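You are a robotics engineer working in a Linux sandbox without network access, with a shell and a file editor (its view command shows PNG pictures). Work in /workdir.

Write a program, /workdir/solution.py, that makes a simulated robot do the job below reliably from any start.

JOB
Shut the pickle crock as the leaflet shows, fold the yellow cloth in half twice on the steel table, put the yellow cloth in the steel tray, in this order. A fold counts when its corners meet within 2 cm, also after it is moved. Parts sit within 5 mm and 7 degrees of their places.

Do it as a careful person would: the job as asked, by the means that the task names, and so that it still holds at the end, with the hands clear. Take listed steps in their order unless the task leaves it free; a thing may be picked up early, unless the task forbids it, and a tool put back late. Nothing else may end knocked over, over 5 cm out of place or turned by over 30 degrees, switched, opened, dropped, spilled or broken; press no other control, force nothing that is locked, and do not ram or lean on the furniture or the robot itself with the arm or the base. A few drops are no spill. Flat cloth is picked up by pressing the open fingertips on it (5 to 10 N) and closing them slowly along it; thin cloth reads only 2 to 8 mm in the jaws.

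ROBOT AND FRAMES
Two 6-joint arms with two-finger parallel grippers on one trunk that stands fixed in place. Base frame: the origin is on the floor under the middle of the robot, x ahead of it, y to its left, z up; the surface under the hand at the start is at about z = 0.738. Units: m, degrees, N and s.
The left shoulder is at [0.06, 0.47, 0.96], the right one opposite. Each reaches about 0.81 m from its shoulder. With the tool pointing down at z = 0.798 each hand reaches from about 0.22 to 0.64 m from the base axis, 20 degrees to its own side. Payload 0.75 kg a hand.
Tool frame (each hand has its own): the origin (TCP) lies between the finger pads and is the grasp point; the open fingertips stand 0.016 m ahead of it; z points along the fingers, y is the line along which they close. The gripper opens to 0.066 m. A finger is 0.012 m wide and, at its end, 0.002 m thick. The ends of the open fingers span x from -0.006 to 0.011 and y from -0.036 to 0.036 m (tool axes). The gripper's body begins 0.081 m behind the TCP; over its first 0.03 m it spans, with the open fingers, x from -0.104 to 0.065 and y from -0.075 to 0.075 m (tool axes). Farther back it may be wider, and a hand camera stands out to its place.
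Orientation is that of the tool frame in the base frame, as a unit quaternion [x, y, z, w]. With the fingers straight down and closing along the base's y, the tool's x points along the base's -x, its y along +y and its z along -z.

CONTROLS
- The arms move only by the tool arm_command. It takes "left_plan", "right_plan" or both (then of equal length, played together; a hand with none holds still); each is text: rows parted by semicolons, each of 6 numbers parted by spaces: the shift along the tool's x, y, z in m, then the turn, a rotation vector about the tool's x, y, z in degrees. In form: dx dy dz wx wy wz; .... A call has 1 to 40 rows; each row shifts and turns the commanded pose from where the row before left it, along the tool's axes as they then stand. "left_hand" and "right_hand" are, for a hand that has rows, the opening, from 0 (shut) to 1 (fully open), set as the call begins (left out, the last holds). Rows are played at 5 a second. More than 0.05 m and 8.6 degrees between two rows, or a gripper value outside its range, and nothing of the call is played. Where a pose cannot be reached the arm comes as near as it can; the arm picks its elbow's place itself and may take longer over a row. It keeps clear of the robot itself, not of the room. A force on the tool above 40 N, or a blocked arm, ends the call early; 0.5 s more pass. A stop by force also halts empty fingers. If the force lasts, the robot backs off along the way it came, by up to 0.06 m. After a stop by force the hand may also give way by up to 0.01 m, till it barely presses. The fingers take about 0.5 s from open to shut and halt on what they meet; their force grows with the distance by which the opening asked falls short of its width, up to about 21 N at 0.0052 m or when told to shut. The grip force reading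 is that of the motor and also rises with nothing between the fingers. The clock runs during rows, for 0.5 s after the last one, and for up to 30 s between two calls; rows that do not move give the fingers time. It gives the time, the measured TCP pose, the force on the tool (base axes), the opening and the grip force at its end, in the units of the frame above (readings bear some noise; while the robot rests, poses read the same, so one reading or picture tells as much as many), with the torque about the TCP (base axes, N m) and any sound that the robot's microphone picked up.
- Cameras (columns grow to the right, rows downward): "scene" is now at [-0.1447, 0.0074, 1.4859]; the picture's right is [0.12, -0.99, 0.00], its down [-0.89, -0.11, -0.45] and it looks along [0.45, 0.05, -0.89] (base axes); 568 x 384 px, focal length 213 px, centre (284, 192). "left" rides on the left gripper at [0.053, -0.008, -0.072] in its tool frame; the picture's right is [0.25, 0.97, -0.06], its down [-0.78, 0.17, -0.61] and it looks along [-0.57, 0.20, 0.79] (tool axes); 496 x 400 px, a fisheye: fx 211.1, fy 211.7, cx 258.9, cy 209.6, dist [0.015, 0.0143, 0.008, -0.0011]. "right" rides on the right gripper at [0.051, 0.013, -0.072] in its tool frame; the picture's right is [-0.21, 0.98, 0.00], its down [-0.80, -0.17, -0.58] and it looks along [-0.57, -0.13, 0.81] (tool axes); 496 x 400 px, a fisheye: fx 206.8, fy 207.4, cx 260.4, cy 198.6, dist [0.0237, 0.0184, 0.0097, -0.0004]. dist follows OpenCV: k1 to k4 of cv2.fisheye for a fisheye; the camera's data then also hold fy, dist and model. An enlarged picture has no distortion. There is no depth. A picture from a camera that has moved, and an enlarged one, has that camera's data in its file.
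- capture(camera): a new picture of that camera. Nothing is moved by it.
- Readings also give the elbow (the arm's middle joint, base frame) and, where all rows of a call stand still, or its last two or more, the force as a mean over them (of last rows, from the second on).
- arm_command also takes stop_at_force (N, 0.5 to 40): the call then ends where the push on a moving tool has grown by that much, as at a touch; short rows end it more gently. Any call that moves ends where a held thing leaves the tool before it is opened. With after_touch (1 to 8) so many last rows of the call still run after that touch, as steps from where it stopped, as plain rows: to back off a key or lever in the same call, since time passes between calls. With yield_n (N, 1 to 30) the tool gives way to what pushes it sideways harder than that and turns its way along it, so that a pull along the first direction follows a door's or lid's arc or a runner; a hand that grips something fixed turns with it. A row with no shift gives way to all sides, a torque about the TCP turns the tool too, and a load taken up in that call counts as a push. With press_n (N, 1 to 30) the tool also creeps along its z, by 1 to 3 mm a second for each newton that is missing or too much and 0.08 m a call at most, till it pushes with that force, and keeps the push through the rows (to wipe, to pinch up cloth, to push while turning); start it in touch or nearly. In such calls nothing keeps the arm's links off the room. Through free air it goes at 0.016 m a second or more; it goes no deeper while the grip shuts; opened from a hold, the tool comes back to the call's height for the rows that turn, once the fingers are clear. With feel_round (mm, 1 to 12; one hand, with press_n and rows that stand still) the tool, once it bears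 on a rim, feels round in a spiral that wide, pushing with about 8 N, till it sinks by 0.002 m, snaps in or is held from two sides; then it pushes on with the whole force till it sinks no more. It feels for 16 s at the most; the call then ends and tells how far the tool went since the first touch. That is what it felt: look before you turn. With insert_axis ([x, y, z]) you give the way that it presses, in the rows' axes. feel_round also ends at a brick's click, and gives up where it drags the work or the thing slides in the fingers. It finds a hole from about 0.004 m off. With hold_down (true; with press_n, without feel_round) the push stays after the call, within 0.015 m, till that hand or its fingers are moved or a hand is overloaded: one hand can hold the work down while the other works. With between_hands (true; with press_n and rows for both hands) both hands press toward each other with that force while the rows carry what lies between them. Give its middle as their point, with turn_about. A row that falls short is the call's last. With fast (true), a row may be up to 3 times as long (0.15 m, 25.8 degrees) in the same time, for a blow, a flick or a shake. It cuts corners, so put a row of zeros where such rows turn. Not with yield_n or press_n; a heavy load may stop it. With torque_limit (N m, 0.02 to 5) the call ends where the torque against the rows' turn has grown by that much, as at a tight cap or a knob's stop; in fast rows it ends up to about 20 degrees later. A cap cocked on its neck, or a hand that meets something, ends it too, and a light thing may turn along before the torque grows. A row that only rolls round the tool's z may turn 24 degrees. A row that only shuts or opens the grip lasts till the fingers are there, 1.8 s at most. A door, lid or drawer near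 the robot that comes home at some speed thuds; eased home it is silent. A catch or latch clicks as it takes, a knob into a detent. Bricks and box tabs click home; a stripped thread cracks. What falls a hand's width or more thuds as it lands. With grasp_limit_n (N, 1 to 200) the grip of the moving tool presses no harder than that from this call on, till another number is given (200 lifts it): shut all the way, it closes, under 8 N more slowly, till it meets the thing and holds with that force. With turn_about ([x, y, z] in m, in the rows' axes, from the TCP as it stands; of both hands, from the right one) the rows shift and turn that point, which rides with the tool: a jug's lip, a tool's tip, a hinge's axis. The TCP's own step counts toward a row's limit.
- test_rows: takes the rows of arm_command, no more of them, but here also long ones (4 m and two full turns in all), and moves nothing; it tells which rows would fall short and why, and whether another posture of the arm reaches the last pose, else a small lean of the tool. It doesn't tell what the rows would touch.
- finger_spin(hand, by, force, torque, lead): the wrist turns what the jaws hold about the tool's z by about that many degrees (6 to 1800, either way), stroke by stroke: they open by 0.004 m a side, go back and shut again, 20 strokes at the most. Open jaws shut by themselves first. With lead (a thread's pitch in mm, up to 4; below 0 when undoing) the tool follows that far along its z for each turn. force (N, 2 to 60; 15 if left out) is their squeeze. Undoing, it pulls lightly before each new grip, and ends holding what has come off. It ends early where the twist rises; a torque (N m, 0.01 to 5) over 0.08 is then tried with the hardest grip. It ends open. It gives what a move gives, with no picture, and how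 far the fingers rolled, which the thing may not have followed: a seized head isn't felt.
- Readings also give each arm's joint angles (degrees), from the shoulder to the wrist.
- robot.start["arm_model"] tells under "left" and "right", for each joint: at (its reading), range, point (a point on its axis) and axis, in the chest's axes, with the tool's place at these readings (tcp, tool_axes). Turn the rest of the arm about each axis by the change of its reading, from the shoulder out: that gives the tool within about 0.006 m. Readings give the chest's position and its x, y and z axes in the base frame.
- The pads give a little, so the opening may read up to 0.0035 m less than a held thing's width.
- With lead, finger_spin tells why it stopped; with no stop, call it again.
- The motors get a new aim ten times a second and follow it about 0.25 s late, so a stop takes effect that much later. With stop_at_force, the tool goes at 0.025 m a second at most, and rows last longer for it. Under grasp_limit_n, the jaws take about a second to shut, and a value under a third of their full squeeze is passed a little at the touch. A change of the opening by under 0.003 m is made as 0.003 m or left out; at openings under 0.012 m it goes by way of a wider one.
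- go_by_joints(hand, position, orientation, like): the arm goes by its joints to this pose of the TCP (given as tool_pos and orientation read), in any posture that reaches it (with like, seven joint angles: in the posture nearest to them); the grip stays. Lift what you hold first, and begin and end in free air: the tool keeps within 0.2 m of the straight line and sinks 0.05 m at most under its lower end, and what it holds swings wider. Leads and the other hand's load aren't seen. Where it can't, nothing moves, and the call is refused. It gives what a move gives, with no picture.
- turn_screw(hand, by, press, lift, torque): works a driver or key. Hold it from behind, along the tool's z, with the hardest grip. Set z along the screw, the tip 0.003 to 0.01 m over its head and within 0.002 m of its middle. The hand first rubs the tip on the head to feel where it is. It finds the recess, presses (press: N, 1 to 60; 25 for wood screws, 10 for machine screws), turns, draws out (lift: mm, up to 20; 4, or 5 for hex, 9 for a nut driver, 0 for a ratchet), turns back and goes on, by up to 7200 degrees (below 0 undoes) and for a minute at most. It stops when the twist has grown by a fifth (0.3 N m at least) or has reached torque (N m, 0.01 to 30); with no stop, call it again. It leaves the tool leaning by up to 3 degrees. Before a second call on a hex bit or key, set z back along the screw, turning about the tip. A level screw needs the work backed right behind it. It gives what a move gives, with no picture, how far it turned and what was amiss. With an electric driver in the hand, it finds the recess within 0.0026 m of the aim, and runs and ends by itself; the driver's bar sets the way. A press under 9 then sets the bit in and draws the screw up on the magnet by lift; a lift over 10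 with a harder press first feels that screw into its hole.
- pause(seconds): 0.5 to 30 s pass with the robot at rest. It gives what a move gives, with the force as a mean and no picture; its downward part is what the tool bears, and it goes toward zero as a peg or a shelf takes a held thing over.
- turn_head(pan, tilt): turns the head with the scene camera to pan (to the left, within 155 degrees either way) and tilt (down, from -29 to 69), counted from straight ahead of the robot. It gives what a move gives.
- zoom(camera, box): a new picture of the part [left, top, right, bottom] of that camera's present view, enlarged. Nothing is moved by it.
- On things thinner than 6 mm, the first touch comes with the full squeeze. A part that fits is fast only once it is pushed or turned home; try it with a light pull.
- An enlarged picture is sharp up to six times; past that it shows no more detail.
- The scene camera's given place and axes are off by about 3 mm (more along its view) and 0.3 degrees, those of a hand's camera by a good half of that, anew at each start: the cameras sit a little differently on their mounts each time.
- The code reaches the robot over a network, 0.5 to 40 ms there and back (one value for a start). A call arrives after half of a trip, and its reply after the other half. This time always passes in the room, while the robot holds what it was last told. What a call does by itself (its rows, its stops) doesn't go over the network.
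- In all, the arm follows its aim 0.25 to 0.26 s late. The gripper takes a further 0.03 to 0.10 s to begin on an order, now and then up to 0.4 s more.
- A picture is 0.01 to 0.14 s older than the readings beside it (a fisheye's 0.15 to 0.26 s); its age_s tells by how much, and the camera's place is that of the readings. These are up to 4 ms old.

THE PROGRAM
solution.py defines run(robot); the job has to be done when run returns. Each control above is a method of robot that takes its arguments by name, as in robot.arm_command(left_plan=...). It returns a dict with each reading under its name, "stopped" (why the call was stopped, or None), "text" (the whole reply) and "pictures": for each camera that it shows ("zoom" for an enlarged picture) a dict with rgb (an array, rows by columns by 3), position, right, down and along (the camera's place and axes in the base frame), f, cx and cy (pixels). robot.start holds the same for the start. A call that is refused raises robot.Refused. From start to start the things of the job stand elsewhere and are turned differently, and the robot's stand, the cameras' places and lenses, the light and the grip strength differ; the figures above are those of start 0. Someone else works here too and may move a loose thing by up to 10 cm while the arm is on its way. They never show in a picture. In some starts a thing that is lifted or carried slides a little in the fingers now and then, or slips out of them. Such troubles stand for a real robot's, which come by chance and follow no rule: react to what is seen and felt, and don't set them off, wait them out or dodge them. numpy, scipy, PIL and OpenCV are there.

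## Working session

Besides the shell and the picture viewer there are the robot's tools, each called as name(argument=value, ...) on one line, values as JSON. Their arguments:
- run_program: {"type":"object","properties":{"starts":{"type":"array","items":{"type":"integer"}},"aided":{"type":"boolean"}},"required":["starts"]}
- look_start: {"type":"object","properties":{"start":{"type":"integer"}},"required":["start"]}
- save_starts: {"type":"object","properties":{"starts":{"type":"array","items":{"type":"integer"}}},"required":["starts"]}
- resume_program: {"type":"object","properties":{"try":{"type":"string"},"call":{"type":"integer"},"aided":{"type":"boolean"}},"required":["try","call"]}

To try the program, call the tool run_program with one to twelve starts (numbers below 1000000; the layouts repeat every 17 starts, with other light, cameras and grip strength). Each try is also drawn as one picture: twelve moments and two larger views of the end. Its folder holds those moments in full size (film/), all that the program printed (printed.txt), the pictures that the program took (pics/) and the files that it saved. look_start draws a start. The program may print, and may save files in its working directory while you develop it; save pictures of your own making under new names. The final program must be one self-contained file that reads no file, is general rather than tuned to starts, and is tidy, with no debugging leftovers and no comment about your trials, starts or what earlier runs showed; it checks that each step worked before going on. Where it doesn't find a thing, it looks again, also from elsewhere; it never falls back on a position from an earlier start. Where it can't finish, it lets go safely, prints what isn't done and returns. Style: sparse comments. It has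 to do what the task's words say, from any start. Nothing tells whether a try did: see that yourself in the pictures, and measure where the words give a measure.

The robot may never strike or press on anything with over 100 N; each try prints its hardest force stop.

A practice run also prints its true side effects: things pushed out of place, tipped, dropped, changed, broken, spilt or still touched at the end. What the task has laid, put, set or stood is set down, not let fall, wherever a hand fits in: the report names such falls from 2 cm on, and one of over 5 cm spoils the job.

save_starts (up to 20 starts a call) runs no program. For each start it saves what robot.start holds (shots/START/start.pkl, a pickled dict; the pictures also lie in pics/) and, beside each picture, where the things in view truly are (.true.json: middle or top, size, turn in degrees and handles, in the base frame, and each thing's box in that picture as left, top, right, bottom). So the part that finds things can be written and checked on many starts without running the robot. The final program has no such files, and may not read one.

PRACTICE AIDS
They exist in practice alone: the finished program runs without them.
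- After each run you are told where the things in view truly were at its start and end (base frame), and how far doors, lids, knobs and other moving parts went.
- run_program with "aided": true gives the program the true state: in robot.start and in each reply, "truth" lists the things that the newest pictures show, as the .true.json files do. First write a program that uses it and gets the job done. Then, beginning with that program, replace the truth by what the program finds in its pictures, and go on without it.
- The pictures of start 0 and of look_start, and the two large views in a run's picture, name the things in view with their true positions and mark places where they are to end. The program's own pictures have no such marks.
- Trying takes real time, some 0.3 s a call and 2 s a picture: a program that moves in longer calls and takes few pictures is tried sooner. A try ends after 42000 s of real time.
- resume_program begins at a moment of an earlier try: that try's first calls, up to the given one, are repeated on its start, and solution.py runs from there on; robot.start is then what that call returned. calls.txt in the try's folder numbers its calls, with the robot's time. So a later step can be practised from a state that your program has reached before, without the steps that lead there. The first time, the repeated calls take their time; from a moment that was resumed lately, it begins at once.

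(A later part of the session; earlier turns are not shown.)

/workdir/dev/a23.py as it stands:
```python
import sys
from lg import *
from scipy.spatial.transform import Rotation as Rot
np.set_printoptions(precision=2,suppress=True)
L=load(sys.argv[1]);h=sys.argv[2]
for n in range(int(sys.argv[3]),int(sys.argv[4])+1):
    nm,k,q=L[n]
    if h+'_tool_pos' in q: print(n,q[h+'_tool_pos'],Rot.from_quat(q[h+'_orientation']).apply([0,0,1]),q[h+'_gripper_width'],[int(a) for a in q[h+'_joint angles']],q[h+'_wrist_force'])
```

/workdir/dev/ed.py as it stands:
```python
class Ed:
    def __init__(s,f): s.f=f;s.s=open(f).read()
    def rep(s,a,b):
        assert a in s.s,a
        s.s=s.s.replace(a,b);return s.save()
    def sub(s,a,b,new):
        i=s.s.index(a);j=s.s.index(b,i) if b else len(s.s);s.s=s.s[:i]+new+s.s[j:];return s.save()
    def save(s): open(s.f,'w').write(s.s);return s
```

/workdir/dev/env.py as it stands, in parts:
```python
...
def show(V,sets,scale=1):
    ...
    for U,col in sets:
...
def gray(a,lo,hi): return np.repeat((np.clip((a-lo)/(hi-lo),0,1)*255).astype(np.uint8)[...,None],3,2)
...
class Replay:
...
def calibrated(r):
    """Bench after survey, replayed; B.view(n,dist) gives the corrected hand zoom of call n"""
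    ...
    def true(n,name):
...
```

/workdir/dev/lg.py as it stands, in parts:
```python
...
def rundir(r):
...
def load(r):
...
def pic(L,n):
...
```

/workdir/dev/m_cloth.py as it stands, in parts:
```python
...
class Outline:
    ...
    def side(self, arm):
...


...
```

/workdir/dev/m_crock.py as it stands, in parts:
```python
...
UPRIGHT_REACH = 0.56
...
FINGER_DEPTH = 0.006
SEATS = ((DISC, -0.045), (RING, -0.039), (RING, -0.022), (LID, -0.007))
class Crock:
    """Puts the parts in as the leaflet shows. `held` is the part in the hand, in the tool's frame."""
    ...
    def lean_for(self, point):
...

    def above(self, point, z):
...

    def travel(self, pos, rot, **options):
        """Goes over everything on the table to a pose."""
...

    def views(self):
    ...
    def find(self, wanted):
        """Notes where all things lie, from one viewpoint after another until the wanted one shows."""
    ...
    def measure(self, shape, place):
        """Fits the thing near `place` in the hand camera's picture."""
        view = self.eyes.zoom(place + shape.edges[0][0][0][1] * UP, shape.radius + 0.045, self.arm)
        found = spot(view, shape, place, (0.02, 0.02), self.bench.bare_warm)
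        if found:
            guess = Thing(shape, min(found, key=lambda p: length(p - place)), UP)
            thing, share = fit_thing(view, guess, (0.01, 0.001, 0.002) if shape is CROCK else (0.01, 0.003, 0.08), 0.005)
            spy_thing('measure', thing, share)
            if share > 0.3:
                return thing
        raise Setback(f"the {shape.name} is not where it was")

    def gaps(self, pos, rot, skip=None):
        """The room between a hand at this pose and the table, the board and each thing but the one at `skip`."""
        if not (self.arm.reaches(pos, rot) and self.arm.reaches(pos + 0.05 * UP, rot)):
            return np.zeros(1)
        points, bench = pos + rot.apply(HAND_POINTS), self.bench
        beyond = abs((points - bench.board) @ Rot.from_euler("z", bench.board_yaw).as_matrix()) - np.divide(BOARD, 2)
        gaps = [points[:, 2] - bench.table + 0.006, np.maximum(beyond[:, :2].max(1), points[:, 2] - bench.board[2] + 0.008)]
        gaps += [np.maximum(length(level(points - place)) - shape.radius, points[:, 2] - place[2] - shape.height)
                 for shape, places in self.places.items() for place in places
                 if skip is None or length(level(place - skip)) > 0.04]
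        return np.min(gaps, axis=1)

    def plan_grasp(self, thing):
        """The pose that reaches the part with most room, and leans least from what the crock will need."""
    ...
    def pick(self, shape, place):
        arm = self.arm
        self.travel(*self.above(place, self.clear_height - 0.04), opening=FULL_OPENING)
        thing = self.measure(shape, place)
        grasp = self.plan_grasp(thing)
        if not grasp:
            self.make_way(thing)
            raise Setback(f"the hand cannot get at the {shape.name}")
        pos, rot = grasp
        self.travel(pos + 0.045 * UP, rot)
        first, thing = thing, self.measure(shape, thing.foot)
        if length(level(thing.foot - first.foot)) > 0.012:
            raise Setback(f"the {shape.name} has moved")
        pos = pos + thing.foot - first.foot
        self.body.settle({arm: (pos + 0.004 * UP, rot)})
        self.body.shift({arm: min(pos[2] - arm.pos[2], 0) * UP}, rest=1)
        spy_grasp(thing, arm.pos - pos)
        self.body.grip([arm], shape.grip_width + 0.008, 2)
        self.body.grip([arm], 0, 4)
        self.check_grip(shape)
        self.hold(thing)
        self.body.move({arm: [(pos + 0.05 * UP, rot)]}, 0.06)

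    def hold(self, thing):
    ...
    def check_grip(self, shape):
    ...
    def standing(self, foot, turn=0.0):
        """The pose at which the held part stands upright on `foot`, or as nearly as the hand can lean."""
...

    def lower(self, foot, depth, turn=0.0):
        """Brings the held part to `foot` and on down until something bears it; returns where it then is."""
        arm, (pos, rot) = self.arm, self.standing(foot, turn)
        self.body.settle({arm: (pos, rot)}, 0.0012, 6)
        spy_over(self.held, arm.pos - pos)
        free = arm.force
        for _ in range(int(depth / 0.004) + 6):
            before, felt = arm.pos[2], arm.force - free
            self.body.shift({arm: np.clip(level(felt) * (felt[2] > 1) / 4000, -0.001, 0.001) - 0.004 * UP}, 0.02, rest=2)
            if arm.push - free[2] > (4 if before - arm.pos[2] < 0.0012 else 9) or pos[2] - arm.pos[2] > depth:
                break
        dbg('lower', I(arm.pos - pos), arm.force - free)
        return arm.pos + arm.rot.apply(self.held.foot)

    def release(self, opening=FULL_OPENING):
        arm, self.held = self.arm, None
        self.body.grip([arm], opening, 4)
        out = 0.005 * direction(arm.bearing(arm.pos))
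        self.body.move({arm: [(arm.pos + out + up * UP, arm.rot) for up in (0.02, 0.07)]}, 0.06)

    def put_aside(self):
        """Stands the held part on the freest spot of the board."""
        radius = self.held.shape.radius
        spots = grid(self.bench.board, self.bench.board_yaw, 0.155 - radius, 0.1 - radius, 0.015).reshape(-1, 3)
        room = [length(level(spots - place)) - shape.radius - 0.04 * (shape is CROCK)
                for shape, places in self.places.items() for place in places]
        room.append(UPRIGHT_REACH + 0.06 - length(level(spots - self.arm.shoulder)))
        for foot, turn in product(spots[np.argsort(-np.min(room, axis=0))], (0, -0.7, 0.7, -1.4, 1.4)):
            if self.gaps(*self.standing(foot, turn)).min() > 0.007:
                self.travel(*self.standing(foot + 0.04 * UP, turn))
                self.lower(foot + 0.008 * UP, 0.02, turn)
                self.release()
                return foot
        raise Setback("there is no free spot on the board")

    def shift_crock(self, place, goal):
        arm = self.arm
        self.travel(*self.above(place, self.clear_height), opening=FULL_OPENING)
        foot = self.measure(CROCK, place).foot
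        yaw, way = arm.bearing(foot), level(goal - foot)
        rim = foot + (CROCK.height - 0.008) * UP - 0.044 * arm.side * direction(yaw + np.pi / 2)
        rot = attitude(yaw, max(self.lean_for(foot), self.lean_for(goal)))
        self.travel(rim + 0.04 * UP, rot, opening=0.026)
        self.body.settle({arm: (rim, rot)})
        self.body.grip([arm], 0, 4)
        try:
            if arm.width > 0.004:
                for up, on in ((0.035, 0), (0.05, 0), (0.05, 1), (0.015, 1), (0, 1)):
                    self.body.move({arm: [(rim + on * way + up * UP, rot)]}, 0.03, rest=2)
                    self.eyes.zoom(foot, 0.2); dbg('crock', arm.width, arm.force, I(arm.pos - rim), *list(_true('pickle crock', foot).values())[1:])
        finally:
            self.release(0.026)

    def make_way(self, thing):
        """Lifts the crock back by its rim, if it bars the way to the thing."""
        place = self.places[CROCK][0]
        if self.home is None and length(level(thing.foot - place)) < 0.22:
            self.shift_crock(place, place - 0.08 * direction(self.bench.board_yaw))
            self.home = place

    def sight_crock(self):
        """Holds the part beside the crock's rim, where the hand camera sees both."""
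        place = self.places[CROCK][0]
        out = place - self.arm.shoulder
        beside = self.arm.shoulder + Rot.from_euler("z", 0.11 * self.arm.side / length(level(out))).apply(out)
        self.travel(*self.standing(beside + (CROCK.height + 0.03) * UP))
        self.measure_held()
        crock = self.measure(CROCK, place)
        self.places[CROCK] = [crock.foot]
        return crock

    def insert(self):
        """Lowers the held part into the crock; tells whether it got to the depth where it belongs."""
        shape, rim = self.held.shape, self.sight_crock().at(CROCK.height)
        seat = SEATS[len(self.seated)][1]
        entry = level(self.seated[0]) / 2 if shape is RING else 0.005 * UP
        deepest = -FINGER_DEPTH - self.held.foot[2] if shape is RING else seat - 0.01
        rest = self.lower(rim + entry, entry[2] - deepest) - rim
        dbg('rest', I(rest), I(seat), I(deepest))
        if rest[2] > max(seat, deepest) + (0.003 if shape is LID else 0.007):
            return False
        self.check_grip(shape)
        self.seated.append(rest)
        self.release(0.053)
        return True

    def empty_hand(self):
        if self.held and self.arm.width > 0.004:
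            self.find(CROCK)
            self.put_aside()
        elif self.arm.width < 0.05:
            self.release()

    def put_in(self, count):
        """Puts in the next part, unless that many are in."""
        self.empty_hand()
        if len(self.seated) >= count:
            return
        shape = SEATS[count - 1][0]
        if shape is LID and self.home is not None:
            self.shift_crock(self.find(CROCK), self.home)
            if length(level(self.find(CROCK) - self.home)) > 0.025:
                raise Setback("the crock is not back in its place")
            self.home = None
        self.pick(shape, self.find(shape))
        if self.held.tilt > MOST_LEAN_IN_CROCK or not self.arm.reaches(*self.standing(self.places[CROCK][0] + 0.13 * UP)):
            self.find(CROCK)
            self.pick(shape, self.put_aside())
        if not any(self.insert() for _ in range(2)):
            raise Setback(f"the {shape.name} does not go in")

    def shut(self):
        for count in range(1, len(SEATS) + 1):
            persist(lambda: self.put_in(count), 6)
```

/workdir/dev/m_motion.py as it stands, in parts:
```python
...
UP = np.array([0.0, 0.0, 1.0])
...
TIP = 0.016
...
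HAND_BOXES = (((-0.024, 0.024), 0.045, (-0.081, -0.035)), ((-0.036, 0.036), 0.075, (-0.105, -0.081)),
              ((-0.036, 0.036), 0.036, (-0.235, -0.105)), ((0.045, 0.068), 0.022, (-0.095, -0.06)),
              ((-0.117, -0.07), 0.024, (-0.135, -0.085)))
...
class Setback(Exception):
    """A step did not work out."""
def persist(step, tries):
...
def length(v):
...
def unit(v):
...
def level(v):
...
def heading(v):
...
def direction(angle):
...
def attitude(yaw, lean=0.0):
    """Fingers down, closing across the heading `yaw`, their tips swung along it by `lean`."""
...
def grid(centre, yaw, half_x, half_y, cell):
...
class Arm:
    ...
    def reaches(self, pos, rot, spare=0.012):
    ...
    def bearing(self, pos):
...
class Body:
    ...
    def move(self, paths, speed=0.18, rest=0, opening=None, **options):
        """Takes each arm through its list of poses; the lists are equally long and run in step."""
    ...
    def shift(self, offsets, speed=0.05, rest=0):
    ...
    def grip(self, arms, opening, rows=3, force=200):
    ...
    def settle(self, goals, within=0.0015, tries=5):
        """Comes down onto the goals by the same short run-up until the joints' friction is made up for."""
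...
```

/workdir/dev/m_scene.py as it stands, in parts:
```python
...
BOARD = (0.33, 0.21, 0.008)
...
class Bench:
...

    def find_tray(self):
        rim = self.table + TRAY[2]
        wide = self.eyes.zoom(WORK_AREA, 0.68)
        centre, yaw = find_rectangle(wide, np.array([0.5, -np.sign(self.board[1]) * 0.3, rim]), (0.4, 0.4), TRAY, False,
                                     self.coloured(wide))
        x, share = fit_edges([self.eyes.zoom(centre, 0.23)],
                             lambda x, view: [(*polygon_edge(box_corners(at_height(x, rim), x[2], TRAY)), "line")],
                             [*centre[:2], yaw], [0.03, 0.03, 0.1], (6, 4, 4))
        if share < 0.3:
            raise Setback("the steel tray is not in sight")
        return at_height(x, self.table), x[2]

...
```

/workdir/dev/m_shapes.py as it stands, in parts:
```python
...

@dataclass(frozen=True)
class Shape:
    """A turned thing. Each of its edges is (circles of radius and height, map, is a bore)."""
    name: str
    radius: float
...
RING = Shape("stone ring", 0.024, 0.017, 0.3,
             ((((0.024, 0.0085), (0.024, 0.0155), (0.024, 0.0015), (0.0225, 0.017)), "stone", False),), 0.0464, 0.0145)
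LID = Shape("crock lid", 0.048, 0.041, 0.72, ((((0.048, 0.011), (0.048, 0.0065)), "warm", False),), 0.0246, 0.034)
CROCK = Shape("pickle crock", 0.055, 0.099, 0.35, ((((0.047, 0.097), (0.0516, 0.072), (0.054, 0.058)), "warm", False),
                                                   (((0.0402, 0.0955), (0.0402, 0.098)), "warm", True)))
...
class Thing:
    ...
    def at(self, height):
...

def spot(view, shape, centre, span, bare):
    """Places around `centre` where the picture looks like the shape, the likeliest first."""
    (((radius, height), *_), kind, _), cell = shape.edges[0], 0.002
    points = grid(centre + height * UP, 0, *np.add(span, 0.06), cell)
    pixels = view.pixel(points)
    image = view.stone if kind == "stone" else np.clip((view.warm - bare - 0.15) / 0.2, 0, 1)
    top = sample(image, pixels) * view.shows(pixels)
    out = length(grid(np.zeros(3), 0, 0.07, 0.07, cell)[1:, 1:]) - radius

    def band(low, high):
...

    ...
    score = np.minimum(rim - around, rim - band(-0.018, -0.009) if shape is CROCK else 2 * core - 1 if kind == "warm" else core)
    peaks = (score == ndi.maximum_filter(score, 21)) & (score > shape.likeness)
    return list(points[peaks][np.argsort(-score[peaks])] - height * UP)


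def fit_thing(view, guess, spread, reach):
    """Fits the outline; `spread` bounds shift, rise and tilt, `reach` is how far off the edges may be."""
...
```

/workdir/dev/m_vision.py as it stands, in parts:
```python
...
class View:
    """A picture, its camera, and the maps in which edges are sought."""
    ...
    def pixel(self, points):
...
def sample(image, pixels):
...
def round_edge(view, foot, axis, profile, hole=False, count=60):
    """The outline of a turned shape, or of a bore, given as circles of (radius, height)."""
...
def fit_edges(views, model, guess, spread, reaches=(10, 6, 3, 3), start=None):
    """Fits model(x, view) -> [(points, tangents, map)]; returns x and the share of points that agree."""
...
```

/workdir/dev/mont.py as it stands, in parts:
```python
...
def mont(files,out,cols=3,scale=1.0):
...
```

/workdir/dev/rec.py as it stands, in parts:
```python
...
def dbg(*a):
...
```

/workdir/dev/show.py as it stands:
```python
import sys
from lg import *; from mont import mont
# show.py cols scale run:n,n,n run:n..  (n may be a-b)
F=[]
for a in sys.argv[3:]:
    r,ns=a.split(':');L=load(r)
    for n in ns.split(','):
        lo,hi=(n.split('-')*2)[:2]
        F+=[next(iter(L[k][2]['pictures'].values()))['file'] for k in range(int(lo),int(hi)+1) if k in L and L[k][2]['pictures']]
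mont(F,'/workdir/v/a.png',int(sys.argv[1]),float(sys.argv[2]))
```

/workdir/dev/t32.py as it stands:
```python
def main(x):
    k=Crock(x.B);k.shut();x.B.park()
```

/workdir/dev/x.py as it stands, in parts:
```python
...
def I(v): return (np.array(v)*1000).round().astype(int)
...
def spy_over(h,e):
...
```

```bash
cd /workdir/dev; cat > q.py <<'E'
import os;os.environ['MODS']='m_motion m_vision m_scene m_shapes m_crock'
from env import *
B=calibrated('47_start16');k=Crock(B);z=B.board[2];a=k.arm
P=lambda p:np.array([p[0]/1000,p[1]/1000,z])+level(B.off)
pts=np.array([p for x,y,zz in HAND_BOXES[1:] for p in product(np.linspace(*x,6),np.linspace(-y,y,9),np.linspace(*zz,8))])
for name,c,r in (('16',(627,373),(733,344)),('11',(583,327),(698,210)),('0m',(525,335),(651,295))):
  for op in (0,.033):
    fing=np.array([(x*w,s*(op+t),zz) for zz,w,t in ((.016,.008,.002),(-.01,.014,.009),(-.035,.024,.012),(-.06,.024,.012)) for x in (-1,1) for s in (-1,1)])
    out=[]
    for ph,l,sp in product(range(-70,71,10),range(20,71,5),range(-180,180,15)):
        rot=attitude(a.bearing(P(r))+np.radians(ph),np.radians(l))*Rot.from_euler('z',sp,degrees=True);pos=P(r)+.004*UP-rot.apply([.002,op,TIP])
        if not a.reaches(pos,rot,.005): continue
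        Q=pos+rot.apply(np.r_[pts,fing]);h=Q[:,2]-z
        g=min(np.maximum(length(level(Q-P(c)))-np.interp(h,[0,.05,.07,.09],[.045,.055,.053,.048]),h-.099).min(),h.min()+.016)
        out.append((round(g*1000),ph,l,sp))
    print(name,op,sorted(out)[::-1][:6])
E
python q.py
```

```text
calib 0.5 [ 2.2 -6.2 -3. ] 6.8
16 0 [(-23, 40, 40, -75), (-26, 40, 40, 30), (-27, 40, 45, 30), (-27, 40, 45, -75), (-27, 40, 40, -150), (-28, 40, 55, -60)]
16 0.033 [(-17, 40, 45, -90), (-19, 40, 55, -75), (-20, 40, 50, -75), (-21, 40, 60, -75), (-21, 30, 35, -105), (-22, 40, 65, -60)]
11 0 [(19, 40, 45, 90), (18, 40, 50, 90), (18, 40, 45, 75), (18, 30, 40, 75), (18, 30, 35, 75), (17, 40, 50, 105)]
11 0.033 [(17, 30, 45, -60), (17, 20, 35, 0), (17, 10, 35, -45), (17, 10, 35, -60), (17, 10, 30, 0), (17, 0, 35, -60)]
0m 0 [(10, 70, 40, 135), (8, 70, 30, 120), (8, 70, 25, 45), (8, -70, 30, -120), (7, 70, 35, 135), (7, 70, 20, -60)]
0m 0.033 [(17, 50, 25, -15), (17, -50, 20, -90), (16, 60, 45, -15), (16, -50, 25, -165), (16, -60, 30, -105), (15, 50, 30, -15)]
```

```bash
cd /workdir/dev; python - <<'E'
from ed import *
e=Ed('m_crock.py')
e.sub("    def shift_crock","    def sight_crock",'''    def make_way(self, thing):
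        """Draws the crock nearer by its rim, if it bars the way to the thing."""
        arm, place = self.arm, self.places[CROCK][0]
        for way in np.outer((-0.03, -0.05, -0.07), direction(self.bench.board_yaw)):
            self.places[CROCK] = [place + way]
            if self.plan_grasp(thing):
                break
        else:
            return
        self.home = place if self.home is None else self.home
        self.travel(*self.above(place, self.clear_height))
        rot = attitude(arm.bearing(place), self.lean_for(place))
        rim = self.measure(CROCK, place).at(CROCK.height - 0.008) + rot.apply([0, -0.044 * arm.side, 0])
        self.travel(rim + 0.045 * UP, rot, opening=0.026)
        self.body.settle({arm: (rim, rot)})
        self.body.grip([arm], 0, 4)
        if arm.width > 0.004:
            self.body.move({arm: [(rim + step, rot) for step in (0.045 * UP, way + 0.045 * UP, way + 0.012 * UP)]}, 0.03, rest=2)
        self.release(0.026)

    def push_home(self):
        """Slides the crock back to its place with both fingertips, low on its side."""
        place = self.find(CROCK, self.crock_by_lid)
        way = level(self.home - place)
        if length(way) > 0.025:
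            rot, tips = attitude(heading(way), 0.55), place + 0.028 * UP - 0.055 * unit(way)
            self.travel(tips - 0.03 * unit(way), rot, opening=0.05)
            self.body.move({self.arm: [(tips + way, rot), (tips - 0.02 * unit(way), rot)]}, 0.03)
            if length(level(self.home - self.crock_by_lid())) > 0.035:
                raise Setback("the crock is not back in its place")

    def crock_by_lid(self):
        for view in self.views():
            rise = (CROCK.height + SEATS[-1][1]) * UP
            for lid in spot(view, LID, self.places[CROCK][0] + rise, (0.06, 0.06), self.bench.bare_warm, 0.4):
                return fit_thing(view, Thing(LID, lid, UP), (0.01, 0.0005, 0.002), 0.01)[0].foot - rise
        raise Setback("the lid is not seen on the crock")

''').rep("self.find(CROCK, self.crock_by_lid)","self.crock_by_lid()")
e.rep('''            persist(lambda: self.put_in(count), 6)
''','''            persist(lambda: self.put_in(count), 7)
        dbg('lid', I(self.crock_by_lid() - self.places[CROCK][0]))
        if self.home is not None:
            persist(self.push_home, 3)
''')
Ed('m_shapes.py').rep("span, bare):","span, bare, likeness=None):").rep("(score > shape.likeness)","(score > (likeness or shape.likeness))")
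E
./dd 47 2 | sed -n '/^60 m/,/^91/p' | cut -c1-150; python show.py 4 0.7 47_start2:60,62,80,82
```

```text
60 measure ring [ 2  0 -2] tilt [-6.5  4.4] 0 0.78
60 plan [0. 0.] [ 16  11  49 142  29]
62 measure ring [4 1 2] tilt [ 8.1 -6.2] 0 0.55
64 grasp [-1  1 -2]
69 find {'rock': [array([531, 304])], 'disc': [], 'ring': [array([675, 166])], ' lid': [array([319, 220])]}
73 over [ 0  1 -1] true [-175   41  -92] 11
76 lower [ 3  2 -8] [-4.4  2.3 12.1]
80 measure ring [ 1  0 -5] tilt [-4.2 -4.3] 0 0.72
80 plan [-15.   0.] [ 11   5  22 221  23]
82 measure ring [ 1  0 -2] tilt [-1.5 -4. ] 0 0.67
84 grasp [ 0 -1  1]
89 held ring [-2  0  1] tilt [-2.3  1.3] 3 0.67 [-2 -1  2] 46.2
90 measure rock [0 0 2] tilt [0.  0.1] 0 0.96
93 over [ 0 -1  0] true [ 1 -1  1] 2
100 lower [ -1  -1 -29] [-2.   0.8 -0. ]
100 rest [ -1  -1 -29] -39 -27
104 find {'rock': [array([531, 304])], 'disc': [], 'ring': [array([673, 164])], ' lid': [array([319, 220])]}
106 measure ring [ 2  2 -1] tilt [ 0.9 -2.6] 0 0.78
106 plan [ 0. 36.] [  7  33  29 151]
108 measure ring [3 2 0] tilt [-0.3  0.3] 0 0.85
111 grasp [-1 -1 -1]
116 find {'rock': [array([531, 304])], 'disc': [], 'ring': [], ' lid': [array([319, 220])]}
120 over [1 0 1] true [-173   36  -87] 1
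124 lower [  1   0 -11] [-6.9  5.3 16.1]
128 measure ring [ 0 -1 -3] tilt [-5.4  3.5] 0 0.75
128 plan [-15.   0.] [16 10 23 26]
130 measure ring [ 1  1 -1] tilt [3.9 6.4] 0 0.6
134 grasp [0 0 0]
139 held ring [-1  0  0] tilt [-2.3 -5.8] 7 0.73 [-2  0  1] 46.6
140 measure rock [0 0 1] tilt [0.  0.1] 0 0.79
143 over [0 1 1] true [ 1 -1  2] 2
150 lower [  2   0 -22] [-1.1  0.8  7.8]
150 rest [  3  -1 -22] -22 -27
154 find {'rock': [array([531, 304])], 'disc': [], 'ring': [], ' lid': [array([319, 220])]}
156 measure  lid [0 0 0] tilt [-0.3 -2.1] 0 0.93
156 plan [0. 0.] [39 33 91]
158 measure  lid [ 0  0 -1] tilt [-1.1 -1.1] 0 0.93
161 grasp [ 0 -1  0]
166 held  lid [-2  1  0] tilt [-0.4  2. ] 1 0.72 [ 0 -1  1] 24.8
167 measure rock [-1  0  2] tilt [0. 0.] 0 0.79
170 over [-1  0  0] true [ 0 -2  6] 0
175 lower [  0   0 -13] [-2.1  1.  12.4]
175 rest [ 0 -1 -8] -7 -17
```

View /workdir/v/a.png

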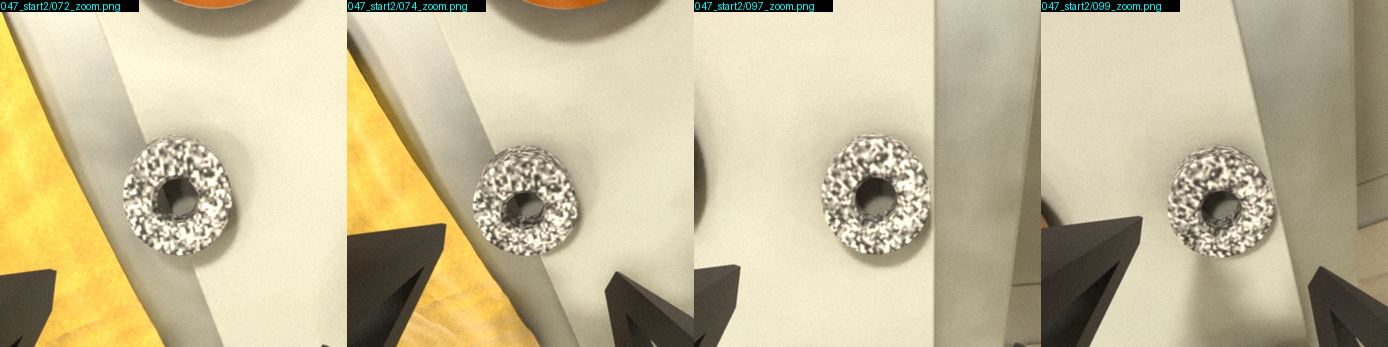

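```bash
cd /workdir/dev; cat > a24.py <<'E'
import os,re,pickle;os.environ['MODS']='m_motion m_vision m_scene m_shapes'
from env import *
import env
if not os.path.exists('rings.pkl'):
    D=[]
    for r in ('47_start2','46_start0','46_start6','47_start11','44_start5'):
        B=calibrated(r)
        for l in open(rundir(r)+'/dbg.txt'):
            m=re.match(r'(\d+) (measure|held) ring',l)
            if m:
                n=int(m[1]);V=B.view(n);t=min(B.true(n,'stone ring'),key=lambda t:length((t['centre']-B.body.left.pos)[:2]))
                D.append((r,n,m[2],pic(B.L,n),V.pos,V.axes,t['centre']+B.off,t['tilt']))
    pickle.dump(D,open('rings.pkl','wb'))
D=pickle.load(open('rings.pkl','rb'));ims=[];E=[]
for r,n,k,p,pos,axes,c,tilt in D:
    V=View(p,length(c-pos));V.pos,V.axes=pos,axes
    t,s=fit_thing(V,Thing(RING,c-.0085*UP+[.002,-.002,0],UP),(0.01, 0.003, 0.08),.005)
    E.append([*(t.at(.0085)-c)*1000,np.degrees(t.tilt)-tilt,s*100,k=='held'])
    if r=='47_start2' and n in(60,62,82,139): ims+=[show(V,[(V.pixel(round_edge(V,t.foot,t.axis,e[0],e[2])[0]),(255,0,0)) for e in RING.edges])[130:430,100:400],gray(V.stone,0,1)[130:430,100:400]]
E=np.array(E)
for h in (0,1): F=E[E[:,5]==h];print(len(F),F.mean(0),F.std(0),abs(F).max(0))
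mont(ims,'/workdir/v/a.png',8,.62)
E
python a24.py | grep -v calib
```

```text
31 [ 0.8  0.7 -1.2  2.2 81.6  0. ] [ 1.1  1.7  1.1  2.3 16.6  0. ] [ 3.6  8.6  4.7  8.  95.   0. ]
10 [-1.1  0.2  0.3  0.2 64.   1. ] [0.4 0.5 0.7 1.  3.8 0. ] [ 1.8  1.   1.5  1.7 70.   1. ]
```

View /workdir/v/a.png

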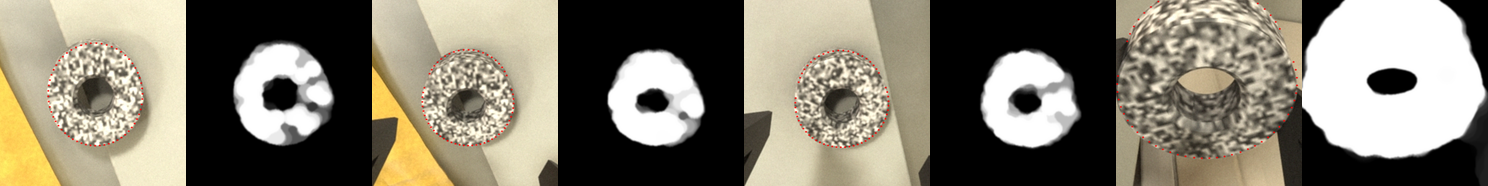

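```bash
cd /workdir/dev; python - <<'E'
from ed import *
Ed('m_scene.py').rep('''    def find_tray(self):''','''    def off_board(self, points):
        """How far these points lie outside the board's outline."""
        across = (points - self.board) @ Rot.from_euler("z", self.board_yaw).as_matrix()
        return (abs(across) - np.divide(BOARD, 2))[..., :2].max(-1)

    def find_tray(self):''')
e=Ed('m_crock.py')
e.sub("        beyond = abs","        gaps = [points","").rep("beyond[:, :2].max(1)","bench.off_board(points)")
e.rep("            thing, share = fit_thing(view, guess, (0.01, 0.001, 0.002) if shape is CROCK else (0.01, 0.003, 0.08), 0.005)","""            astride = -0.004 < self.bench.off_board(guess.foot) < shape.radius + 0.002
            thing, share = fit_thing(view, guess, (0.01, 0.003, 0.08 if astride else 0.003), 0.005)""")
e.rep('''        self.check_grip(shape)
        self.hold(thing)
''','''        self.check_grip(shape)
        self.hold(Thing(shape, thing.foot, first.axis))
''')
e.sub("        if shape is LID and self.home","        self.pick(shape, self.find","")
E
./mk t32.py
```

```text
(no output)
```

run_program(starts=[33,11,9], aided=true)

```text
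start 33: the program ran to its end; ended at 267 s after 176 calls; force stops 0; side effects: none; picture: runs/048_start33/film.png
truly, at the start (base frame, m): wooden disc middle [0.464, 0.429, 0.771], turned -78.0 degrees; stone ring middle [0.56, 0.26, 0.759], turned -91.0 degrees; stone ring middle [0.733, 0.344, 0.751], turned -164.0 degrees; crock lid middle [0.418, 0.288, 0.771], turned -91.0 degrees; yellow cloth middle [0.513, -0.01, 0.743], its own corners [[0.376, 0.194, 0.743], [0.355, -0.202, 0.747], [0.653, -0.215, 0.743], [0.67, 0.183, 0.744]], 100% lying open; steel table top [0.671, -0.006, 0.743], turned -91.0 degrees; cloth tray top [0.503, -0.324, 0.747], turned -89.0 degrees; crock work board middle [0.523, 0.333, 0.747], turned -91.0 degrees; steel tray middle [0.503, -0.324, 0.754], turned -89.0 degrees; pickle crock middle [0.627, 0.372, 0.8], turned -91.0 degrees
truly, at the end (base frame, m): crock lid middle [0.613, 0.38, 0.863], turned -64.0 degrees; yellow cloth middle [0.513, -0.01, 0.743], its own corners [[0.376, 0.194, 0.743], [0.355, -0.202, 0.747], [0.653, -0.215, 0.743], [0.67, 0.183, 0.744]], 100% lying open; steel table top [0.671, -0.006, 0.743], turned -91.0 degrees; cloth tray top [0.503, -0.324, 0.747], turned -89.0 degrees; steel tray middle [0.503, -0.324, 0.754], turned -89.0 degrees; crock work board middle [0.523, 0.333, 0.747], turned -91.0 degrees; pickle crock middle [0.613, 0.379, 0.8], turned -80.0 degrees
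Trying again: the hand cannot get at the stone ring

start 11: the program ran to its end; ended at 246 s after 164 calls; force stops 0; side effects: none; picture: runs/048_start11/film.png
truly, at the start (base frame, m): wooden disc middle [0.419, 0.402, 0.776], turned -52.0 degrees; stone ring middle [0.464, 0.201, 0.764], turned -52.0 degrees; stone ring middle [0.698, 0.21, 0.756], turned 47.0 degrees; crock lid middle [0.37, 0.258, 0.776], turned -94.0 degrees; yellow cloth middle [0.448, -0.043, 0.749], its own corners [[0.315, 0.163, 0.749], [0.285, -0.232, 0.752], [0.582, -0.251, 0.749], [0.609, 0.146, 0.749]], 100% lying open; steel table top [0.607, -0.048, 0.748], turned -94.0 degrees; cloth tray top [0.466, -0.378, 0.752], turned -105.0 degrees; steel tray middle [0.466, -0.378, 0.759], turned -105.0 degrees; crock work board middle [0.477, 0.297, 0.752], turned -94.0 degrees
truly, at the end (base frame, m): crock lid middle [0.584, 0.332, 0.868], turned -75.0 degrees; yellow cloth middle [0.448, -0.043, 0.749], its own corners [[0.315, 0.163, 0.749], [0.285, -0.232, 0.752], [0.582, -0.251, 0.749], [0.609, 0.146, 0.749]], 100% lying open; steel table top [0.607, -0.048, 0.748], turned -94.0 degrees; cloth tray top [0.466, -0.378, 0.752], turned -105.0 degrees; steel tray middle [0.466, -0.378, 0.759], turned -105.0 degrees; crock work board middle [0.477, 0.297, 0.752], turned -94.0 degrees; pickle crock middle [0.583, 0.332, 0.805], turned -94.0 degrees

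start 9: the program ran to its end; ended at 336 s after 206 calls; force stops 1, the hardest at 50 N; side effects: none; picture: runs/048_start9/film.png
truly, at the start (base frame, m): wooden disc middle [0.426, 0.297, 0.767], turned -110.0 degrees; stone ring middle [0.441, 0.129, 0.755], turned -9.0 degrees; stone ring middle [0.627, 0.124, 0.751], turned 57.0 degrees; crock lid middle [0.338, 0.17, 0.767], turned -95.0 degrees; yellow cloth middle [0.425, -0.126, 0.739], its own corners [[0.296, 0.083, 0.739], [0.258, -0.312, 0.743], [0.555, -0.337, 0.739], [0.59, 0.059, 0.74]], 100% lying open; steel table top [0.569, -0.141, 0.738], turned -95.0 degrees; cloth tray top [0.423, -0.456, 0.742], turned -94.0 degrees; crock work board middle [0.446, 0.207, 0.742], turned -95.0 degrees; pickle crock middle [0.552, 0.239, 0.796], turned -95.0 degrees; steel tray middle [0.423, -0.456, 0.749], turned -94.0 degrees; pickle crock leaflet middle [0.761, -0.095, 0.871], turned -95.0 degrees
truly, at the end (base frame, m): crock lid middle [0.547, 0.238, 0.859], turned -89.0 degrees; yellow cloth middle [0.425, -0.126, 0.739], its own corners [[0.296, 0.083, 0.739], [0.258, -0.312, 0.743], [0.555, -0.337, 0.739], [0.59, 0.059, 0.74]], 100% lying open; steel table top [0.569, -0.141, 0.738], turned -95.0 degrees; cloth tray top [0.423, -0.456, 0.742], turned -94.0 degrees; steel tray middle [0.423, -0.456, 0.749], turned -94.0 degrees
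Trying again: the hand cannot get at the stone ring
Trying again: stopped in row 8 (left hand): the held thing left the tool; the commanded pose is now the measured one
Trying again: the crock is not back in its place
Trying again: the crock is not back in its place
```

```bash
cd /workdir/dev; EX='calib\|find\|grasp\|measure\|held\|lower\|over' ./dd 48 33 11 9 | sed 's/array//g' | cut -c1-200
```

```text
== 33
26 plan [0. 5.] [ 33  27  30 102 138  53]
54 rest [  1   0 -46] -45 -55
60 plan [45.   9.6] [16 10 19 27]
79 rest [  2  -1 -28] -39 -26
85 plan
85 plan
85 plan
85 plan [ 0. 32.] [  6  22  12 134]
93 SETBACK the hand cannot get at the stone ring
99 plan [ 0. 32.] [  6  22  17 134]
122 plan [-45.   0.] [18 12 30 39]
142 rest [  1   0 -22] -22 -28
148 plan [0. 0.] [38 32 23]
165 rest [ 1  1 -8] -7 -17
169 lid [3 2 0]
== 11
26 plan [0. 0.] [ 36  30  24 102 192  58]
54 rest [  0  -1 -46] -45 -55
60 plan [0. 0.] [ 18  12  45 101  39]
81 rest [  1   0 -28] -39 -26
87 plan [ 0. 32.] [  9  35   6 145]
114 plan [-30.   0.] [17 11 23 22]
133 rest [  1  -1 -22] -22 -26
139 plan [0. 0.] [39 33 90]
159 rest [ 1  0 -8] -7 -17
163 lid [2 0 0]
== 9
26 plan [0. 0.] [ 37  31  25  94 120  60]
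54 rest [  2  -1 -45] -45 -55
60 plan [0. 0.] [20 14 28 86 35]
84 rest [  1  -1 -28] -39 -26
90 plan
90 plan
90 plan [15. 32.] [ 14  13  16 135]
98 SETBACK the hand cannot get at the stone ring
104 plan [15. 32.] [ 15  13  23 134]
125 plan [-15.   0.] [19 13 32 32]
140 plan [0. 0.] [20 14 21 39]
160 rest [  1   0 -21] -22 -27
166 plan [0. 0.] [39 33 43]
183 rest [ 0  0 -8] -7 -17
187 lid [-40 -16   0]
194 SETBACK the crock is not back in its place
200 SETBACK the crock is not back in its place
206 push_home:845 < persist:39 < shut:905 < main:1194 < run:1180 Setback('the crock is not back in its place')
```

```bash
cd /workdir/dev; grep -n "STOP" ../runs/048_start9/dbg.txt; grep -n "stop" ../runs/048_start9/calls.txt | head -5 | cut -c1-200; python - <<'E'
from ed import *
e=Ed('m_crock.py')
e.sub("    def push_home","    def sight_crock",'''    def see_shut(self, place):
        """Where the crock stands, provided that its mouth shows the lid's colour all over."""
        for view in self.views():
            for guess in (place, *spot(view, SHUT_CROCK, place, (0.06, 0.06), self.bench.bare_warm)):
                crock, share = fit_thing(view, Thing(SHUT_CROCK, guess, UP), (0.02, 0.0002, 0.001), 0.03)
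                mouth = view.pixel(grid(crock.at(CROCK.height), 0, 0.03, 0.03, 0.003))
                dbg('shut', I(crock.foot - place), share, np.mean(sample(view.warm, mouth) > self.bench.bare_warm + 0.3))
                if share > 0.6 and np.mean(sample(view.warm, mouth) > self.bench.bare_warm + 0.3) > 0.85:
                    return crock.foot
        raise Setback("the lid is not seen on the crock")

    def push_home(self, place):
        """Slides the crock back to where it stood with both fingertips, low on its side."""
        way = level(self.home - place)
        rot, tips = attitude(heading(way), 0.55), place + 0.028 * UP - 0.052 * unit(way)
        self.travel(tips - 0.03 * unit(way), rot, opening=0.05)
        self.body.move({self.arm: [(tips + way, rot), (tips - 0.02 * unit(way), rot)]}, 0.03)
        return self.see_shut(self.home)

''')
e.sub("        dbg('lid'",None,'''        place = self.see_shut(self.places[CROCK][0])
        for _ in range(3):
            if self.home is not None and length(level(place - self.home)) > 0.036:
                place = self.push_home(place)
''')
Ed('m_shapes.py').rep('''

@dataclass
class Thing''','''SHUT_CROCK = Shape("shut crock", 0.055, 0.133, 0.3,
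                   ((((0.048, 0.103), (0.0516, 0.072), (0.054, 0.058), (0.054, 0.05)), "warm", False),))


@dataclass
class Thing''').rep("span, bare, likeness=None):","span, bare):").rep("(likeness or shape.likeness)","shape.likeness")
E
cat > q.py <<'E'
import os;os.environ['MODS']='m_motion m_vision m_scene m_shapes m_crock'
from env import *
import env;env.I=lambda v:(np.array(v)*1000).round()
for r,ns in (('48_start9',(187,)),('48_start33',(169,176))):
    B=calibrated(r);k=Crock(B)
    for n in ns:
        f=B.true(n,'crock lid')[0]['centre']+B.off;f[2]=B.board[2];k.views=lambda:[View(pic(B.L,n),.95)]
        for d in (0,.02,.07): print(env.I(k.see_shut(f+[d,0,0])-f))
E
python q.py; python a23.py 48_start9 left 94 98
```

```text
37:122 STOP stopped in row 1 (left hand): the force on the tool passed its limit at 50 N (the readings are from after the stop); the commanded pose is now the measured one
42:134 STOP stopped in row 8 (left hand): the held thing left the tool; the commanded pose is now the measured one
calib 0.51 [ 1.3 -8.  -1.9] 6.1
shut [ 6.  3. -0.] 0.6666666666666666 1.0
[ 6.  3. -0.]
shut [-14.   3.  -0.] 0.6666666666666666 1.0
[ 6.  3. -0.]
shut [-14.  23.  -0.] 0.35 0.335
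shut [-64.   3.  -0.] 0.6666666666666666 1.0
[ 6.  3. -0.]
calib 0.54 [  1.8 -11.5  -2. ] 7.6
shut [ 5.  3. -0.] 0.65 1.0
[ 5.  3. -0.]
shut [-15.   3.  -0.] 0.65 1.0
[ 5.  3. -0.]
shut [-31. -26.  -0.] 0.05 0.4625
shut [-65.   3.  -0.] 0.65 1.0
[ 5.  3. -0.]
94 [0.5352, 0.1975, 0.8388] [ 0.02  0.02 -1.  ] 0.0259 [30, 46, 0, 59, -1, 73, 2] [-0.1, 0.1, 1.1]
95 [0.5347, 0.1959, 0.8382] [ 0.02  0.02 -1.  ] 0.0109 [30, 46, 0, 60, -1, 72, 1] [-2.3, 0.0, 2.7]
96 [0.4819, 0.2038, 0.8403] [-0.01  0.03 -1.  ] 0.0098 [32, 37, 0, 76, -1, 67, 4] [1.1, -1.5, 1.9]
97 [0.4845, 0.2041, 0.8401] [ 0.    0.03 -1.  ] 0.0259 [32, 37, 0, 76, -1, 66, 4] [1.8, -2.3, -0.2]
98 [0.4827, 0.204, 0.8965] [-0.02  0.04 -1.  ] 0.0259 [32, 34, 0, 70, -1, 77, 4] [0.0, 0.1, -2.0]Traceback (most recent call last):
  File "/workdir/dev/q.py", line 8, in <module>
    for d in (0,.02,.07): print(env.I(k.see_shut(f+[d,0,0])-f))
                                      ~~~~~~~~~~^^^^^^^^^^^
  File "/workdir/dev/m_crock.py", line 201, in see_shut
    for view in self.views():
                ~~~~~~~~~~^^
  File "/workdir/dev/q.py", line 7, in <lambda>
    f=B.true(n,'crock lid')[0]['centre']+B.off;f[2]=B.board[2];k.views=lambda:[View(pic(B.L,n),.95)]
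                                                                                    ~~~^^^^^^^
  File "/workdir/dev/lg.py", line 19, in pic
    p=dict(next(iter(L[n][2]['pictures'].values())))
           ~~~~^^^^^^^^^^^^^^^^^^^^^^^^^^^^^^^^^^^^
StopIteration
```

```bash
cd /workdir/dev; cat > q.py <<'E'
import os;os.environ['MODS']='m_motion m_vision m_scene m_shapes m_crock'
from env import *
for r,n in (('48_start9',187),('48_start33',169)):
    B=calibrated(r);f=B.true(n,'crock lid')[0]['centre']+B.off;f[2]=B.board[2];V=View(pic(B.L,n),.95)
    m=lambda x,v:[(*round_edge(v,f+[x[0],x[1],0],UP,((.048,.103),(.0516,.072),(.054,.06),(.054,x[2]))),'warm')]
    x,s=fit_edges([V],m,[0,0,.05],[.01]*3,(15,8,4,3));print(x*1000,s)
E
python q.py; python a23.py 48_start9 left 107 123;  ./dd 48 9 | sed -n '/^104 m/,/^125 m/p' | cut -c1-150
```

```text
calib 0.51 [ 1.3 -8.  -1.9] 6.1
[ 1.5  1.5 56.1] 0.9833333333333333
calib 0.54 [  1.8 -11.5  -2. ] 7.6
[ 0.3  0.2 56.1] 0.9666666666666667
107 [0.6234, 0.1206, 0.7699] [ 0.44 -0.13 -0.89] 0.0658 [34, 62, 0, 47, -11, 45, 19] [-1.1, 1.4, 2.4]
108 [0.6255, 0.1209, 0.7675] [ 0.43 -0.13 -0.89] 0.0658 [34, 63, 0, 45, -10, 45, 19] [-3.7, 2.0, 1.5]
109 [0.6252, 0.1211, 0.7642] [ 0.43 -0.13 -0.89] 0.0658 [34, 63, 0, 45, -10, 45, 19] [-4.5, 3.0, 1.8]
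110 [0.6246, 0.1215, 0.7623] [ 0.43 -0.13 -0.9 ] 0.0549 [34, 63, 0, 45, -10, 46, 19] [-6.8, 5.3, 1.8]
111 [0.6247, 0.1213, 0.7625] [ 0.43 -0.13 -0.9 ] 0.0458 [34, 63, 0, 45, -10, 46, 19] [-4.2, 1.9, 1.0]
112 [0.6217, 0.1238, 0.7923] [ 0.41 -0.11 -0.91] 0.0458 [34, 60, 0, 45, -10, 50, 18] [5.5, -3.4, -2.5]
113 [0.3216, 0.5903, 1.0194] [-0.03  0.   -1.  ] 0.0458 [-24, -11, 0, 110, -1, 82, -26] [0.8, 0.4, -2.4]
115 [0.3202, 0.2938, 0.8089] [ 0.12 -0.5  -0.86] 0.0458 [17, 9, 0, 142, 69, 27, -124] [0.5, 0.9, 1.1]
116 [0.316, 0.2934, 0.775] [ 0.11 -0.5  -0.86] 0.0458 [18, 17, 0, 143, 83, 26, -140] [-1.4, 0.0, 1.3]
118 [0.3156, 0.2929, 0.7717] [ 0.11 -0.5  -0.86] 0.0458 [18, 17, 0, 143, 85, 26, -142] [-1.3, 1.3, 1.7]
119 [0.3156, 0.293, 0.7677] [ 0.11 -0.5  -0.86] 0.0458 [18, 18, 0, 143, 87, 26, -144] [-0.8, 1.7, 2.2]
120 [0.3158, 0.2923, 0.7644] [ 0.11 -0.5  -0.86] 0.0458 [18, 19, 0, 142, 89, 26, -146] [-4.0, 3.4, 7.1]
121 [0.3166, 0.2916, 0.7626] [ 0.11 -0.51 -0.85] 0.0458 [18, 20, 0, 142, 90, 26, -148] [-7.8, 4.9, 15.9]
122 [0.3108, 0.2898, 0.7632] [ 0.1  -0.51 -0.85] 0.064 [18, 20, 0, 143, 90, 27, -148] [1.9, 0.8, 5.0]
123 [0.3138, 0.291, 0.8272] [ 0.1  -0.5  -0.86] 0.0605 [18, 5, 0, 142, 61, 30, -115] [-0.2, -0.4, -2.9]
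104 measure ring [1 2 0] tilt [ 5.4 -0.9] 10 0.9
104 plan [15. 32.] [ 15  13  23 134]
106 measure ring [0 2 0] tilt [ 5.6 -1.6] 10 0.92
109 grasp [-1  1  0]
114 find {'rock': [array([500, 243])], 'disc': [], 'ring': [], ' lid': [array([338, 165])]}
117 over [-1  0  1] true [-175   46  -87] 4
121 lower [  0  -1 -11] [-6.6  5.1 15.7]
122 STOP stopped in row 1 (left hand): the force on the tool passed its limit at 50 N (the readings are from after the stop); the commanded pose is no
125 measure ring [ 0  2 -2] tilt [0. 0.] 0 0.93
```

```bash
cd /workdir/dev; python - <<'E'
from ed import *
Ed('m_shapes.py').rep("(0.054, 0.058), (0.054, 0.05))","(0.054, 0.056))")
e=Ed('m_crock.py')
e.sub("    def lower","    def release",'''    def lower(self, foot, least, most, turn=0.0):
        """Takes the held part down from `foot` until something bears it; tells whether it got `least` far."""
        arm, (pos, rot) = self.arm, self.standing(foot, turn)
        self.body.settle({arm: (pos, rot)}, 0.0012, 6)
        spy_over(self.held, arm.pos - pos)
        free = arm.force
        for _ in range(int(most / 0.003) + 6):
            depth, felt = pos[2] - arm.pos[2], arm.force - free
            if felt[2] > (3 if depth > least else 9) or depth > most:
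                break
            step = np.clip(level(felt) / 4000, -0.001, 0.001) - 0.0025 * UP if felt[2] > 1 else -0.004 * UP
            self.body.shift({arm: step}, 0.02, rest=2)
        dbg('lower', I(arm.pos - pos), I(least), arm.force - free)
        return pos[2] - arm.pos[2] > least

''')
e.rep("self.lower(foot + 0.008 * UP, 0.02, turn)\n                self.release()","self.lower(foot + 0.008 * UP, 0.0, 0.02, turn)\n                self.release(0.06)")
e.rep("        room.append(UPRIGHT_REACH + 0.06 - length(level(spots - self.arm.shoulder)))","        room.append(0.2 - abs(length(level(spots - self.arm.shoulder)) - 0.42))")
e.sub("        entry = level(self.seated","        self.release(0.053)",'''        if shape is RING:
            entry, most = level(self.seated[0]) / 2, FINGER_DEPTH + self.held.foot[2]
            least = min(-seat, most) - 0.005
        else:
            entry, most = 0.005 * UP, 0.015 - seat
            least = (0.0035 if shape is LID else 0.0) - seat
        if not self.lower(rim + entry, least, most):
            return False
        self.check_grip(shape)
        self.seated.append(self.arm.pos + self.arm.rot.apply(self.held.foot) - rim)
''')
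e.rep("        self.home = place if self.home is None else self.home\n","").rep('''        rim = self.measure(CROCK, place).at(CROCK.height - 0.008) + rot.apply([0, -0.044 * arm.side, 0])
''','''        crock = self.measure(CROCK, place)
        self.home = crock.foot if self.home is None else self.home
        rim = crock.at(CROCK.height - 0.008) + rot.apply([0, -0.044 * arm.side, 0])
''')
E
./mk t32.py
```

```text
(no output)
```

```bash
cd /workdir/dev; sed -n '/def lopsided/,/def slide/p' old/m_cloth_v3.py; sed -n '/def fold_first/,/^    def [a-z_]*(self/p' old/m_cloth_v3.py | head -40; sed -n '/iron/,+8p' t30.py | head -30 | cut -c1-220
```

```text
    def lopsided(self, outline, intake):
        """By how much the pinched cloth's far half is longer than its near half, at either hand."""
        seen = self.trace(self.eyes.zoom(outline.centre, 0.32), outline.corners + np.outer([1, -1, -1, 1], outline.ahead) * intake / 2,
                          (16, 8, 4))
        return np.array([(seen.side(arm).sum(0) - 2 * tips_of(arm)) @ seen.ahead for arm in self.body.arms]), seen

    def hang_and_lay(self, goals, half, turn, sideways=0.0, slack=0.08, rise=0.0):
        """Lifts the fold line until both halves hang, then draws them out along the table."""
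        middle = np.mean([pos for pos, _ in goals.values()], 0)
        start = max(self.bench.near_edge + 0.005, 0.245) - middle[0]

        def poses(pos, rot, stations):
            return [(middle + spin.apply(pos - middle) + [ahead, share * sideways, height], spin * rot)
                    for share, ahead, height in stations for spin in [Rot.from_euler("z", share * turn)]]

        def follow(*stations, **options):
            self.body.move({arm: poses(*goal, stations) for arm, goal in goals.items()}, **options)

        run = half + slack
        while run > half + 0.03 and not all(arm.reaches(*poses(*goal, [(1, start + run, 0.02)])[0]) for arm, goal in goals.items()):
            run -= 0.005
        follow((0, rise * half, half), (0, rise * half + min(start, 0) / 4, half + 0.05), (1, start, half + 0.05), speed=0.1, rest=4)
        spy('hang', run - half)
        follow((1, start, half + 0.012), (1, start + 0.5 * run, half - 0.018), speed=0.08)
        follow((1, start + run - 0.025, 0.028), (1, start + run, 0.01), speed=0.08, rest=2)

    def fold_first(self, flat):
        opening = 0.042
        for _ in range(4):
            tips = {arm: flat.side(arm).mean(0) - 0.05 * arm.side * flat.aside - 0.001 * flat.ahead for arm in self.body.arms}
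            goals = {arm: by_tips(tip, least_lean(arm, [tip, tip + 0.1 * UP], flat.yaw - arm.side * np.pi / 2))
                     for arm, tip in tips.items()}
            self.come_over(goals)
            self.pinch(goals, opening, 11)
            uneven, seen = self.lopsided(flat, opening)
            spy('pinched', uneven * 1000, seen.size * 1000, round(seen.share, 2))
            if all(ONE_LAYER[0] < arm.width < ONE_LAYER[1] for arm in goals) and max(abs(uneven)) < 0.011:
                self.hang_and_lay(goals, seen.size[0] / 2, -flat.yaw)
                self.let_go(goals, 0.03)
                return
            self.let_go(goals, opening)
            flat = self.look()
        raise Setback("the cloth could not be pinched evenly")

    def slide(self, outline, centre, turn, spread):
    def fold_first(self, flat):
        opening = 0.042
        for _ in range(4):
            tips = {arm: flat.side(arm).mean(0) - 0.05 * arm.side * flat.aside - 0.001 * flat.ahead for arm in self.body.arms}
            goals = {arm: by_tips(tip, least_lean(arm, [tip, tip + 0.1 * UP], flat.yaw - arm.side * np.pi / 2))
                     for arm, tip in tips.items()}
            self.come_over(goals)
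            self.pinch(goals, opening, 11)
            uneven, seen = self.lopsided(flat, opening)
            spy('pinched', uneven * 1000, seen.size * 1000, round(seen.share, 2))
            if all(ONE_LAYER[0] < arm.width < ONE_LAYER[1] for arm in goals) and max(abs(uneven)) < 0.011:
                self.hang_and_lay(goals, seen.size[0] / 2, -flat.yaw)
                self.let_go(goals, 0.03)
                return
            self.let_go(goals, opening)
            flat = self.look()
        raise Setback("the cloth could not be pinched evenly")

    def slide(self, outline, centre, turn, spread):
    log('iron',1)
    c.let_go(goals,.066);p=c.look(.008);x.miss('FOLD2',[(3,0),(2,0),(1,0)])
```

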